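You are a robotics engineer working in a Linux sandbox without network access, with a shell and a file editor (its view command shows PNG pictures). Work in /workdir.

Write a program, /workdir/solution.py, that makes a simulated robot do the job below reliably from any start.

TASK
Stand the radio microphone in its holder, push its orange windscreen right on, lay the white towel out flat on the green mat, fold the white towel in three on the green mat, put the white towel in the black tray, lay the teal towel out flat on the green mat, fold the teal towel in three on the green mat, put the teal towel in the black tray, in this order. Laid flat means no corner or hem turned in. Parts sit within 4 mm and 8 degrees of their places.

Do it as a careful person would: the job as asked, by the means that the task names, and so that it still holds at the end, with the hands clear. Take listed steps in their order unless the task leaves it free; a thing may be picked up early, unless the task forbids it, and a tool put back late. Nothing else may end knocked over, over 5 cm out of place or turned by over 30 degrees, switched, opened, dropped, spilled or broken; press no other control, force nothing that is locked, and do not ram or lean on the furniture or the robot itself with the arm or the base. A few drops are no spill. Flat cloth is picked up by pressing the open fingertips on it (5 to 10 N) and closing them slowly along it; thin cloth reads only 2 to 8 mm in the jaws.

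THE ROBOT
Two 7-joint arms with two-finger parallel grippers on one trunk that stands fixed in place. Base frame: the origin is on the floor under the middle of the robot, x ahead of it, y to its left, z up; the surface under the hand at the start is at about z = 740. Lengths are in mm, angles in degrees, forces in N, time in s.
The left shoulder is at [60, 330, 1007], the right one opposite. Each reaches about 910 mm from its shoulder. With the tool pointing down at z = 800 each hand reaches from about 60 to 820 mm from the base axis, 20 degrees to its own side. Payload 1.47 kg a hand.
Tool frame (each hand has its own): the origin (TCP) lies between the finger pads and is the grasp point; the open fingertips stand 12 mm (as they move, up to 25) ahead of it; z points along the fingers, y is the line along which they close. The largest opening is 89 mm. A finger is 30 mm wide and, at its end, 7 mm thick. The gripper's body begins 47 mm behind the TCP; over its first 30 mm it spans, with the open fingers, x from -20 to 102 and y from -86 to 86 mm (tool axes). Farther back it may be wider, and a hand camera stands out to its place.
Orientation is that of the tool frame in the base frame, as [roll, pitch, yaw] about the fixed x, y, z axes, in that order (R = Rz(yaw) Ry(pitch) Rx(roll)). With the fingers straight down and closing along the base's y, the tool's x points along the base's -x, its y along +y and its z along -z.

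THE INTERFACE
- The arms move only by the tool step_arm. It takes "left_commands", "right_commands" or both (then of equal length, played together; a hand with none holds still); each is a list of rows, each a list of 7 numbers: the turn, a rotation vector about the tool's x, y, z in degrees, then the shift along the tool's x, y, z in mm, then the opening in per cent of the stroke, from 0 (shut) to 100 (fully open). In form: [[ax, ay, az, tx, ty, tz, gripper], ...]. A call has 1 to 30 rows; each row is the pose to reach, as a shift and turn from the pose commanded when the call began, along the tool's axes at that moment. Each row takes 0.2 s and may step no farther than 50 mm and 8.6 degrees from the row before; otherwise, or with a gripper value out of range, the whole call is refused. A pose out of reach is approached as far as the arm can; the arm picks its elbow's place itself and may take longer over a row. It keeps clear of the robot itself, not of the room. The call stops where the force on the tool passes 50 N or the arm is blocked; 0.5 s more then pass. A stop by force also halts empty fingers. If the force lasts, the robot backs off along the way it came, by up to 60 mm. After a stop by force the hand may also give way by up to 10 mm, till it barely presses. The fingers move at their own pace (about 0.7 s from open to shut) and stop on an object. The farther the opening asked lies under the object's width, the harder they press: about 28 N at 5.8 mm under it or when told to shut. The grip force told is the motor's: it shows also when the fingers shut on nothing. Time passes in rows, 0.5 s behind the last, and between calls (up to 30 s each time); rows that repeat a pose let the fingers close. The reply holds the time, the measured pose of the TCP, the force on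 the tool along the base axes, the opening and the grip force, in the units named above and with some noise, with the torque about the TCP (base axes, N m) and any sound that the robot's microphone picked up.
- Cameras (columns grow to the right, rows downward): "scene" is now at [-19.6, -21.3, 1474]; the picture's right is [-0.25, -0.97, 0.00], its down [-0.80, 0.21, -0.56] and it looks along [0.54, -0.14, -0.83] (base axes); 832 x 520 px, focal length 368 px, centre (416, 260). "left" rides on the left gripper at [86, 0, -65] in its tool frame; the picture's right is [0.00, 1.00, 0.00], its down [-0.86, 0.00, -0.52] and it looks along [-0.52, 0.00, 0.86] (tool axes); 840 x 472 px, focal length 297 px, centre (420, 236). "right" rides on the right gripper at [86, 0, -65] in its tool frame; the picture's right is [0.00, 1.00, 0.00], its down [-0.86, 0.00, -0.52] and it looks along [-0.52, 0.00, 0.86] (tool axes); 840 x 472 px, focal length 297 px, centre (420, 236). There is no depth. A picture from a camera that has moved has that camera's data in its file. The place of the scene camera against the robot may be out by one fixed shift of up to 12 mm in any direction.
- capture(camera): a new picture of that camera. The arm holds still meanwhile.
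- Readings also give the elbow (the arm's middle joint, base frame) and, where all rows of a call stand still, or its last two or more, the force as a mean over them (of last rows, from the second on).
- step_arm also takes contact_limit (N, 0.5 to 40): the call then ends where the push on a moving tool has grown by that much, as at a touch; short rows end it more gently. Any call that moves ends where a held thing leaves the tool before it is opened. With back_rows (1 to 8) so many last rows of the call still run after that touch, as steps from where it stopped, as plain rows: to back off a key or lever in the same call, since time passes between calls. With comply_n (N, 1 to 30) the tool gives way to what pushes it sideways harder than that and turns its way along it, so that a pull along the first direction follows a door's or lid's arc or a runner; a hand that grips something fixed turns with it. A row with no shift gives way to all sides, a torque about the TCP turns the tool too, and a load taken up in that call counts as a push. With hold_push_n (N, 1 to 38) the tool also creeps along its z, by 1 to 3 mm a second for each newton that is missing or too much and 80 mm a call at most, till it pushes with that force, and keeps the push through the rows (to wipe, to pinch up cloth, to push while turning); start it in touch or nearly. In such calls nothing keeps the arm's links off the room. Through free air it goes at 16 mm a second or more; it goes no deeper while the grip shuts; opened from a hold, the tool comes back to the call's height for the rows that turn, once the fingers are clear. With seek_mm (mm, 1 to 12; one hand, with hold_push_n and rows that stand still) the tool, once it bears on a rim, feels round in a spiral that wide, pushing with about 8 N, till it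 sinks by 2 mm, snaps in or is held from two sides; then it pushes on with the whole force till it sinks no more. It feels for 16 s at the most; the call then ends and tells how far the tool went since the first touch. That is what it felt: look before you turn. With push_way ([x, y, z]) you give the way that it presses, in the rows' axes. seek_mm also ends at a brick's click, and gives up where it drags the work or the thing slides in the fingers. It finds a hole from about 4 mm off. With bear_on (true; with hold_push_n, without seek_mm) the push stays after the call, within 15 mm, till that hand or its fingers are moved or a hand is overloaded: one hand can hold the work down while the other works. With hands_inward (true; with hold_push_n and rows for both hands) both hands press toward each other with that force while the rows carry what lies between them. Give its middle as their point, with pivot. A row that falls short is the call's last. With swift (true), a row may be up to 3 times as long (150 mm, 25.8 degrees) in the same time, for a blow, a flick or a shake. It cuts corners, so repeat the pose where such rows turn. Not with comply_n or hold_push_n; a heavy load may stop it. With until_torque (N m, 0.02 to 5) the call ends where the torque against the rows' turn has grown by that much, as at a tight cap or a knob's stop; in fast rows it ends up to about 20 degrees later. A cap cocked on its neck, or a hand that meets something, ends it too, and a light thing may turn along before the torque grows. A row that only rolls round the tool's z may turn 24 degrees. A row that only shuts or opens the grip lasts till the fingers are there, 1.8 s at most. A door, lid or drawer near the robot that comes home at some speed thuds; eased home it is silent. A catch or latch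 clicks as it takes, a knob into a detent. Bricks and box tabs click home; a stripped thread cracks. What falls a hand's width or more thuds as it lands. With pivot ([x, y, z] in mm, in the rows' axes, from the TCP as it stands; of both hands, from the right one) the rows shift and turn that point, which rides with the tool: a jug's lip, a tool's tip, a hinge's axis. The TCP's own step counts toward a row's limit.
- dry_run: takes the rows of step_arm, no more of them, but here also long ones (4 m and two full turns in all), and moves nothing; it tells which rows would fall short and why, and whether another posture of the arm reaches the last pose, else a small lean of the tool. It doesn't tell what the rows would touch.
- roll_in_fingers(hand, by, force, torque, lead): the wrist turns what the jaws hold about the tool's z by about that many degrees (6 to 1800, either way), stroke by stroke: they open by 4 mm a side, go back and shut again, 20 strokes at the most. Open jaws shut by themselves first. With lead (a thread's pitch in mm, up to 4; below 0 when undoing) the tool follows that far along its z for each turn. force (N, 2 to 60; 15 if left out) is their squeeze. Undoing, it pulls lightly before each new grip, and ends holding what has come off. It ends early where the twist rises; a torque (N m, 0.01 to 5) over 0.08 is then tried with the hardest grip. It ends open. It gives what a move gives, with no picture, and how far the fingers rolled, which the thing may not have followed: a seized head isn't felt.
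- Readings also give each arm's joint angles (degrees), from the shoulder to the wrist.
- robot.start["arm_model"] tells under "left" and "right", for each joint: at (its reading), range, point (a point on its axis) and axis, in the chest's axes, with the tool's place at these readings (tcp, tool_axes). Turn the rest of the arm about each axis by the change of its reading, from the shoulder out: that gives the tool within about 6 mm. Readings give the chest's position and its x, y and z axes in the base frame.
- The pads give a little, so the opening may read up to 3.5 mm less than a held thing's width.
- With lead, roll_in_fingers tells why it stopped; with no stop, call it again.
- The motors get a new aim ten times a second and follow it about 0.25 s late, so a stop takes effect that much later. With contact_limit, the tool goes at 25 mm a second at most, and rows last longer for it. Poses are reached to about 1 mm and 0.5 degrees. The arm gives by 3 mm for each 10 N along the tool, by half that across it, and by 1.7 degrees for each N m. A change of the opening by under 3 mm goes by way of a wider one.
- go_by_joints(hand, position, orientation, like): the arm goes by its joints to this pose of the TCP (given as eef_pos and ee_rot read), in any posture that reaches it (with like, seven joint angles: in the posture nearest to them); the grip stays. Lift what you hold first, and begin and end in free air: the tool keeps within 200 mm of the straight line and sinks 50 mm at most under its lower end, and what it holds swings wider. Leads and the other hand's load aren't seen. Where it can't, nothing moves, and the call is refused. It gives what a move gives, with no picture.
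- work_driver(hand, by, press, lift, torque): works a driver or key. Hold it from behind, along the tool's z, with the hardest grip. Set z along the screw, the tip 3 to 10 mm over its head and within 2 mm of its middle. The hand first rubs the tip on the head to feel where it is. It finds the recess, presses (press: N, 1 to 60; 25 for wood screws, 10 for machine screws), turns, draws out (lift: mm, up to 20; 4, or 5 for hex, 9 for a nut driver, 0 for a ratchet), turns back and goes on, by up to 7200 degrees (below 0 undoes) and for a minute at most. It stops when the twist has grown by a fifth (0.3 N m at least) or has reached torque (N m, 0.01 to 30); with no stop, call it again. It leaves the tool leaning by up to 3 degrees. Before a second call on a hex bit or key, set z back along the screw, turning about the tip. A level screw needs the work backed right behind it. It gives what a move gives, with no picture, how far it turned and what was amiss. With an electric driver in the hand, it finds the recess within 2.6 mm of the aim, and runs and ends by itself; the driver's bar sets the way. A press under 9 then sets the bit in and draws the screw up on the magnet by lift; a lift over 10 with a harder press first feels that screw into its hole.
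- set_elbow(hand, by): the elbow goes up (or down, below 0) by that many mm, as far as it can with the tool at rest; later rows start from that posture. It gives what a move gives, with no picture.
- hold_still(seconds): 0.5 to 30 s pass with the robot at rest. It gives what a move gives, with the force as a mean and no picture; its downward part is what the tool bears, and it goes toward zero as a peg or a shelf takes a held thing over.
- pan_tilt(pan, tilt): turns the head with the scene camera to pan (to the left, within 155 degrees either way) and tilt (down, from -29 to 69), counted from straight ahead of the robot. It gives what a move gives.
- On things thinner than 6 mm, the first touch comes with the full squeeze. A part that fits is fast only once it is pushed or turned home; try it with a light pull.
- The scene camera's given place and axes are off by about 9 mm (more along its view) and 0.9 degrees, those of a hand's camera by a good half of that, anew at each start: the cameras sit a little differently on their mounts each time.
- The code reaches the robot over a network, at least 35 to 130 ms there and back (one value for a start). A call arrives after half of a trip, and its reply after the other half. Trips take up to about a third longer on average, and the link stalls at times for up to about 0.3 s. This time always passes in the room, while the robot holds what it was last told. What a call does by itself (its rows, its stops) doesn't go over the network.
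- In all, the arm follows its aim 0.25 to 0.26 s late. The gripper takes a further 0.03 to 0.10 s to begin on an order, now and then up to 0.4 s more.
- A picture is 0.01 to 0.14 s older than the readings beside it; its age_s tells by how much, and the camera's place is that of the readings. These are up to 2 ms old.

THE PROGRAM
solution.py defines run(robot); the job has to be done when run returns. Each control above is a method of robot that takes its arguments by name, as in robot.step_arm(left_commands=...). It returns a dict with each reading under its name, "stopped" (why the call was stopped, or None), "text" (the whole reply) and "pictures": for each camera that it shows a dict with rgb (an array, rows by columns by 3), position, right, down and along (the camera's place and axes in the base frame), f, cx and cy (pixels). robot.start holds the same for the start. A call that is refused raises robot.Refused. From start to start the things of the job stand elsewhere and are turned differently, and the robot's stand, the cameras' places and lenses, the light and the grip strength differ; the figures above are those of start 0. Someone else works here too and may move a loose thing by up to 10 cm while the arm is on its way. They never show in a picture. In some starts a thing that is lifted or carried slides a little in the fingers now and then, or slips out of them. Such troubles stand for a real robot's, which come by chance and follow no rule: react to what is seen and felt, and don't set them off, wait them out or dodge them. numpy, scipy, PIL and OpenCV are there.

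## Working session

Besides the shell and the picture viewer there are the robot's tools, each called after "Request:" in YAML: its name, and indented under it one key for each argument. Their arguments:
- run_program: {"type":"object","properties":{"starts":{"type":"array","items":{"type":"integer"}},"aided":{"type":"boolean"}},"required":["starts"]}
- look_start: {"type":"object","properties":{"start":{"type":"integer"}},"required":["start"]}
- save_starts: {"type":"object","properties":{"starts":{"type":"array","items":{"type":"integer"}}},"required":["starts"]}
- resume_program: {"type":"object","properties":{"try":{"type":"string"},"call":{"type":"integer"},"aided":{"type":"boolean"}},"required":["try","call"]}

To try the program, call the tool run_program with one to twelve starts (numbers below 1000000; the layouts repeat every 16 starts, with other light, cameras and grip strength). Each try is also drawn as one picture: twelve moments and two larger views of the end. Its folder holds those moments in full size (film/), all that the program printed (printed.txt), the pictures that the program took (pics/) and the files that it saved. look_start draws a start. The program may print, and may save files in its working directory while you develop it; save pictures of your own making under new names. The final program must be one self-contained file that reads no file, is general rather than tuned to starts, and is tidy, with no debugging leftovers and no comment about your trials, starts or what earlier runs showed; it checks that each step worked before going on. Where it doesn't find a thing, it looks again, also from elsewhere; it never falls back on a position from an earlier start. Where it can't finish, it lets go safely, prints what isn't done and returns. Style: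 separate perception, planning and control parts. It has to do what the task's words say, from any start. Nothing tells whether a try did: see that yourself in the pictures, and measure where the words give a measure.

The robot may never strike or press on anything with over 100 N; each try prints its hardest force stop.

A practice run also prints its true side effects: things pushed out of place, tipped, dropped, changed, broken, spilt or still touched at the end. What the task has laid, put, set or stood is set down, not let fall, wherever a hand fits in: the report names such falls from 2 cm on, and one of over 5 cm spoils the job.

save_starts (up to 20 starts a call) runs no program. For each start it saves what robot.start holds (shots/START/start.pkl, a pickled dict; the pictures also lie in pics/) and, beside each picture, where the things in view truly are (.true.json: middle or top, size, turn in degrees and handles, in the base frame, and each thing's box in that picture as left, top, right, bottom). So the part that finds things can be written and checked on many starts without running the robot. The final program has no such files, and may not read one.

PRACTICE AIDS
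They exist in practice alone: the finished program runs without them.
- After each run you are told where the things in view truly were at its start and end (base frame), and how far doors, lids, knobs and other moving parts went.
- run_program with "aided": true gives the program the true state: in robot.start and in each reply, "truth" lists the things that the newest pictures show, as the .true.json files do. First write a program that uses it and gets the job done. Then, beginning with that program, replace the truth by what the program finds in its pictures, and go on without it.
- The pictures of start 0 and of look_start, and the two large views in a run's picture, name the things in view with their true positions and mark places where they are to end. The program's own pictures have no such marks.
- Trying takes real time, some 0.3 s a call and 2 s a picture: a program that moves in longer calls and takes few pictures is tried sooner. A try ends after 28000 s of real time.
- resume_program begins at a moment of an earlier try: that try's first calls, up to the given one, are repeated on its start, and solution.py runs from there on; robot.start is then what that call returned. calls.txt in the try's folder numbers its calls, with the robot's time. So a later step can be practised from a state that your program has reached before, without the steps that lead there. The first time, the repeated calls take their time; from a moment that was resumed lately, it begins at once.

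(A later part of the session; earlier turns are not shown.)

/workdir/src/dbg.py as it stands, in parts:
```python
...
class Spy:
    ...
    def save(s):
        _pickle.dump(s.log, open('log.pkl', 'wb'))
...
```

View /workdir/tmp/c.png

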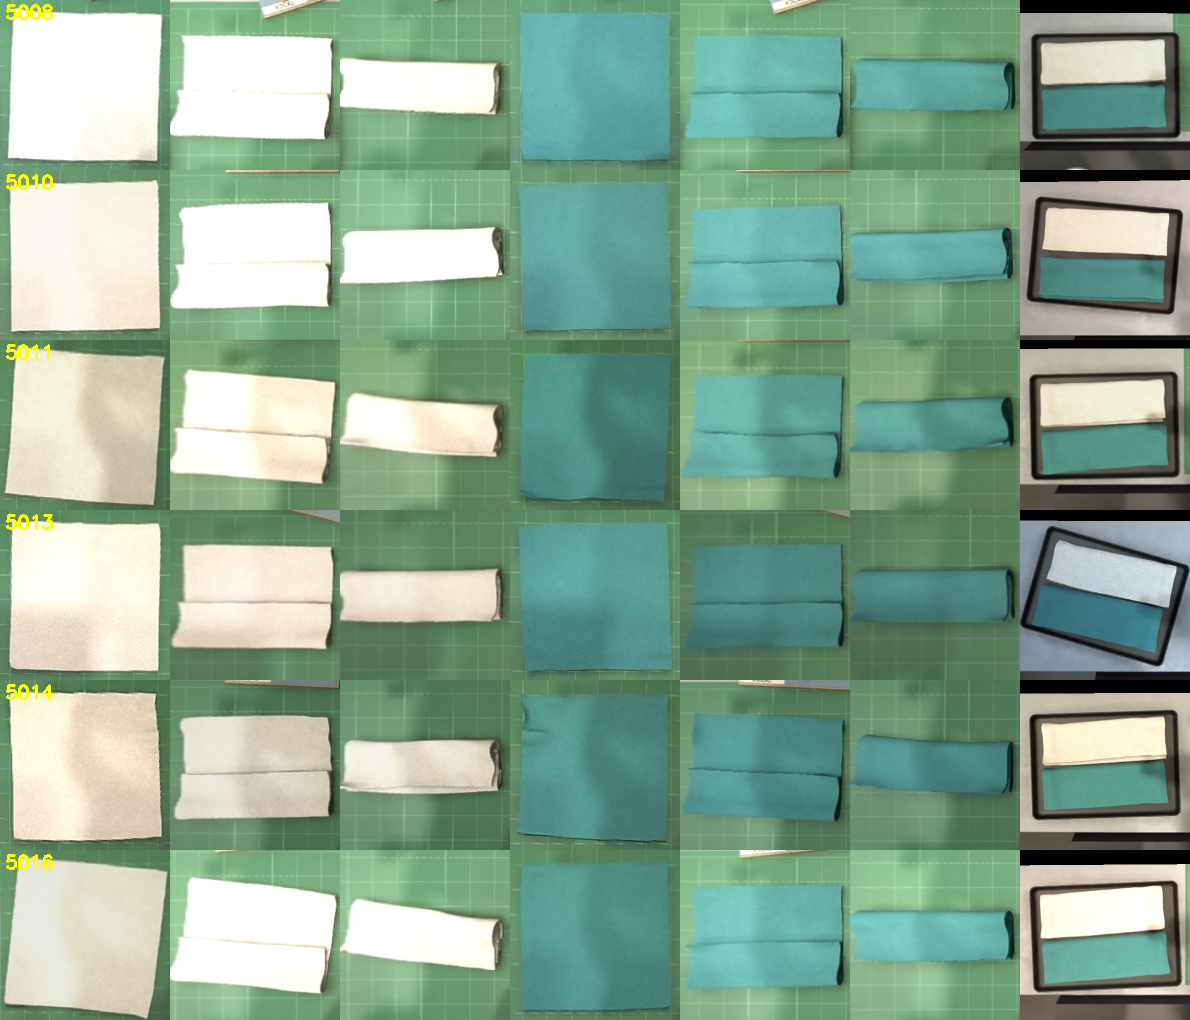

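View /workdir/tmp/d.png

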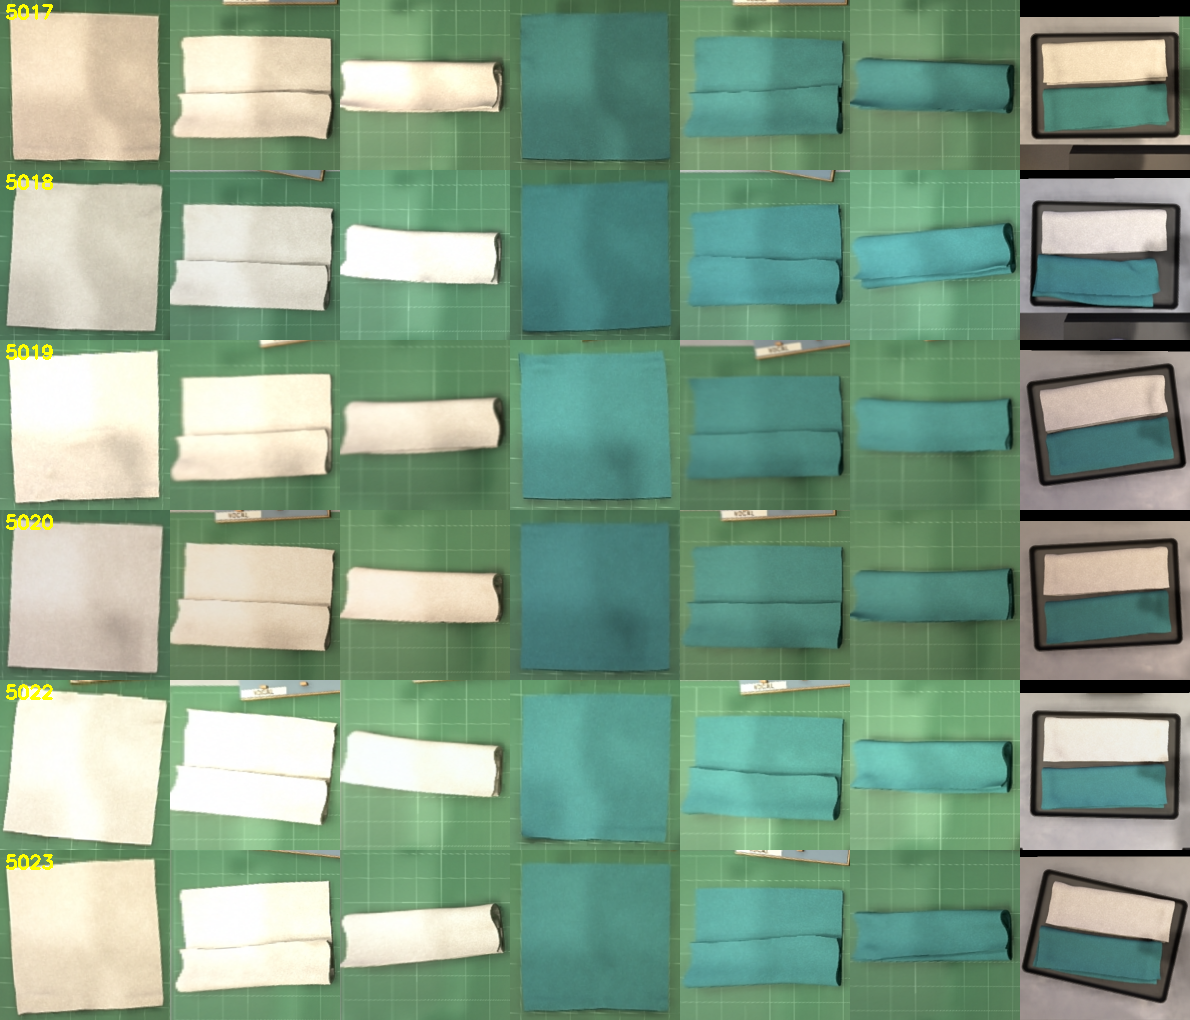

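```bash
cd /workdir && cmp solution.py solution_v3.py && echo same && python3 -m py_compile solution.py && wc -l solution.py && ls -d */02[12]_start* 02[12]_start* 2>/dev/null | head -30; ls
```

```text
same
2312 solution.py
runs/021_start128
runs/021_start129
runs/021_start130
runs/021_start132
runs/021_start133
runs/021_start135
runs/021_start136
runs/021_start138
runs/021_start140
runs/021_start141
runs/021_start142
runs/021_start143
runs/022_start5008
runs/022_start5010
runs/022_start5011
runs/022_start5013
runs/022_start5014
runs/022_start5016
runs/022_start5017
runs/022_start5018
runs/022_start5019
runs/022_start5020
runs/022_start5022
runs/022_start5023
__pycache__
build.sh
dev.py
fake.py
fl.py
fs.py
lg.py
lint.py
mont.py
mv.py
nv.py
off.py
ov.py
pics
runs
shots
sm.py
solution.py
solution_v1.py
solution_v2.py
solution_v3.py
src
start0
sub.py
t1.py
t10.py
t11.py
t12.py
t13.py
t14.py
t15.py
t16.py
t17.py
t18.py
t19.py
t2.py
t20.py
t21.py
t22.py
t23.py
t24.py
t25.py
t26.py
t27.py
t3.py
t4.py
t5.py
t6.py
t7.py
t8.py
t9.py
tmp
tr.sh
```

```bash
cd /workdir && for d in $(find . -maxdepth 3 -type d -name '02[12]_start*' | sort); do echo "== $d"; cat $d/printed.txt | cut -c1-200 | head -20; done
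```

```text
== ./runs/021_start128
Putting away the teal towel: it does not lie as it should.
The job is done.
== ./runs/021_start129
Putting away the teal towel: it does not lie as it should.
The job is done.
== ./runs/021_start130
Setting up the microphone: the part has moved; trying again.
Stopping: no hand can bring the windscreen to the microphone.
Not done: push its windscreen on; lay the white towel out flat; fold the white towel in three; put the white towel in the tray; lay the teal towel out flat; fold the teal towel in three; put the teal 
== ./runs/021_start132
Laying out the white towel: the right hand does not hold the towel; trying again.
The job is done.
== ./runs/021_start133
The job is done.
== ./runs/021_start135
Laying out the teal towel: the left hand does not hold the towel; trying again.
The job is done.
== ./runs/021_start136
Putting away the white towel: it does not lie as it should.
The job is done.
== ./runs/021_start138
The job is done.
== ./runs/021_start140
The job is done.
== ./runs/021_start141
The job is done.
== ./runs/021_start142
The job is done.
== ./runs/021_start143
The job is done.
== ./runs/022_start5008
The job is done.
== ./runs/022_start5010
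Setting up the microphone: stopped in row 8 (right hand): the held thing left the tool; the commanded pose is now the measured one; trying again.
Laying out the white towel: stopped in row 12 (right hand): the held thing left the tool; the commanded pose is now the measured one; trying again.
Laying out the white towel: stopped in row 13 (right hand): the held thing left the tool; the commanded pose is now the measured one; trying again.
The job is done.
== ./runs/022_start5011
The job is done.
== ./runs/022_start5013
The job is done.
== ./runs/022_start5014
The job is done.
== ./runs/022_start5016
The job is done.
== ./runs/022_start5017
The job is done.
== ./runs/022_start5018
The job is done.
== ./runs/022_start5019
The job is done.
== ./runs/022_start5020
Setting up the microphone: the part has moved; trying again.
Putting away the teal towel: the hands cannot get at the towel.
Putting away the teal towel: the hands cannot get at the towel.
The job is done.
== ./runs/022_start5022
The job is done.
== ./runs/022_start5023
The job is done.
```

```bash
cd /workdir/runs/022_start5010 && ls && ls pics | head -40 && sed -n 1,60p calls.txt | cut -c1-220; for f in *.txt *.json; do case $f in calls.txt|printed.txt) ;; *) [ -f $f ] && { echo "== $f"; head -c 3000 $f; };; esac; done
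```

```text
calls.txt
film
film.png
pics
printed.txt
solution.py
000_left.json
000_left.png
000_right.json
000_right.png
000_scene.json
000_scene.png
006_scene.json
006_scene.png
007_left.json
007_left.png
008_right.json
008_right.png
011_left.json
011_left.png
012_right.json
012_right.png
014_scene.json
014_scene.png
015_scene.json
015_scene.png
018_left.json
018_left.png
019_right.json
019_right.png
020_scene.json
020_scene.png
025_left.json
025_left.png
026_right.json
026_right.png
027_scene.json
027_scene.png
045_left.json
045_left.png
046_right.json
046_right.png
047_scene.json
047_scene.png
052_left.json
052_left.png
1 3.5 s go_by_joints
2 7.0 s go_by_joints
3 8.0 s pan_tilt
4 9.1 s hold_still
5 9.1 s capture
6 9.3 s capture
7 9.3 s capture
8 12.9 s step_arm
9 14.0 s hold_still
10 14.0 s capture
11 14.2 s capture
12 14.3 s capture
13 15.1 s capture
14 16.6 s step_arm
15 17.7 s hold_still
16 17.7 s capture
17 17.8 s capture
18 17.9 s capture
19 21.6 s go_by_joints
20 22.9 s step_arm
21 24.0 s hold_still
22 24.1 s capture
23 24.2 s capture
24 24.2 s capture
25 25.7 s step_arm
26 28.9 s step_arm
27 30.8 s step_arm
28 31.9 s hold_still
29 34.2 s step_arm
30 37.0 s go_by_joints
31 40.0 s step_arm
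32 43.1 s step_arm
33 44.4 s step_arm
34 47.0 s step_arm
35 49.7 s go_by_joints
36 50.9 s step_arm
37 52.0 s hold_still
38 52.0 s capture
39 52.1 s capture
40 52.1 s capture
41 55.3 s go_by_joints
42 57.2 s step_arm
43 58.2 s hold_still
44 58.3 s capture
45 58.4 s capture
46 58.4 s capture
47 60.1 s step_arm
48 63.3 s step_arm
49 65.2 s step_arm
50 66.3 s hold_still
51 68.3 s step_arm
52 69.3 s hold_still
53 71.1 s step_arm
54 73.6 s step_arm
55 74.9 s go_by_joints
56 76.1 s step_arm
57 77.2 s hold_still
58 77.2 s capture
59 77.3 s capture
60 77.3 s capture
```

```bash
cd /workdir/runs/022_start5010 && sed -n 60,110p calls.txt | tr '\n' ';'; python3 - <<'E'
import glob
from PIL import Image, ImageDraw
fs=sorted(glob.glob('pics/*_right.png'))[:16]
W,H=480,270
s=Image.new('RGB',(W*4,H*4))
for i,f in enumerate(fs):
    im=Image.open(f).convert('RGB').resize((W,H)); ImageDraw.Draw(im).text((4,4),f,fill=(255,0,0)); s.paste(im,((i%4)*W,(i//4)*H))
s.save('/workdir/tmp/e.png')
E
```

```text
60 77.3 s capture;61 79.9 s go_by_joints;62 81.0 s step_arm;63 82.1 s hold_still;64 82.2 s capture;65 82.2 s capture;66 82.3 s capture;67 83.9 s step_arm;68 87.1 s step_arm;69 89.0 s step_arm;70 90.1 s hold_still;71 92.5 s step_arm;72 96.5 s step_arm;73 98.9 s go_by_joints;74 100.9 s step_arm;75 103.0 s step_arm;76 104.1 s hold_still;77 104.2 s capture;78 104.3 s capture;79 104.3 s capture;80 105.5 s step_arm;81 112.1 s step_arm;82 113.8 s step_arm;83 116.4 s step_arm;84 120.1 s go_by_joints;85 122.0 s step_arm;86 123.1 s hold_still;87 123.2 s capture;88 123.2 s capture;89 123.3 s capture;90 126.8 s go_by_joints;91 127.9 s step_arm;92 128.9 s hold_still;93 129.0 s capture;94 129.1 s capture;95 129.1 s capture;96 130.7 s step_arm;97 133.8 s step_arm;98 135.6 s step_arm;99 136.6 s hold_still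;100 139.0 s step_arm;101 141.9 s go_by_joints;102 143.8 s step_arm;103 145.8 s step_arm;104 146.9 s hold_still;105 146.9 s capture;106 147.0 s capture;107 147.1 s capture;108 148.3 s step_arm;109 154.9 s step_arm;110 156.0 s step_arm;
```

View /workdir/tmp/e.png

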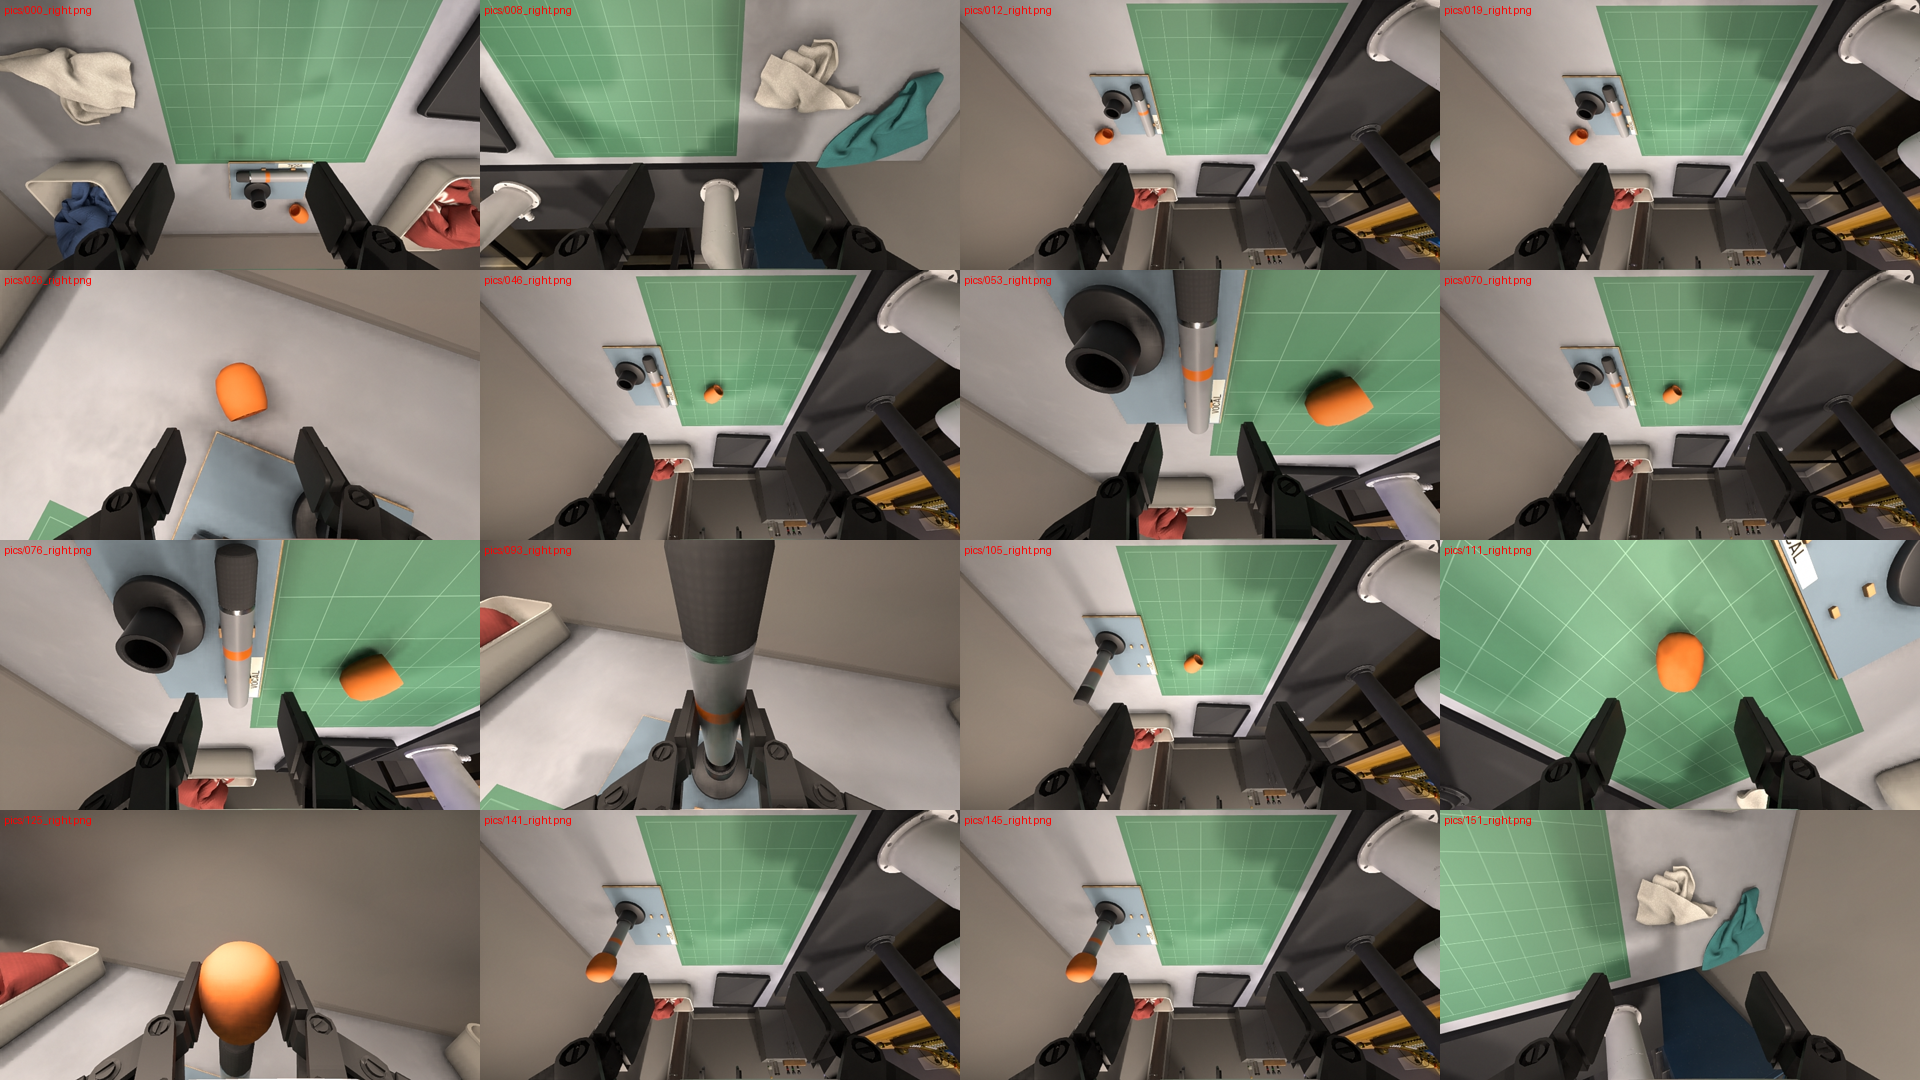

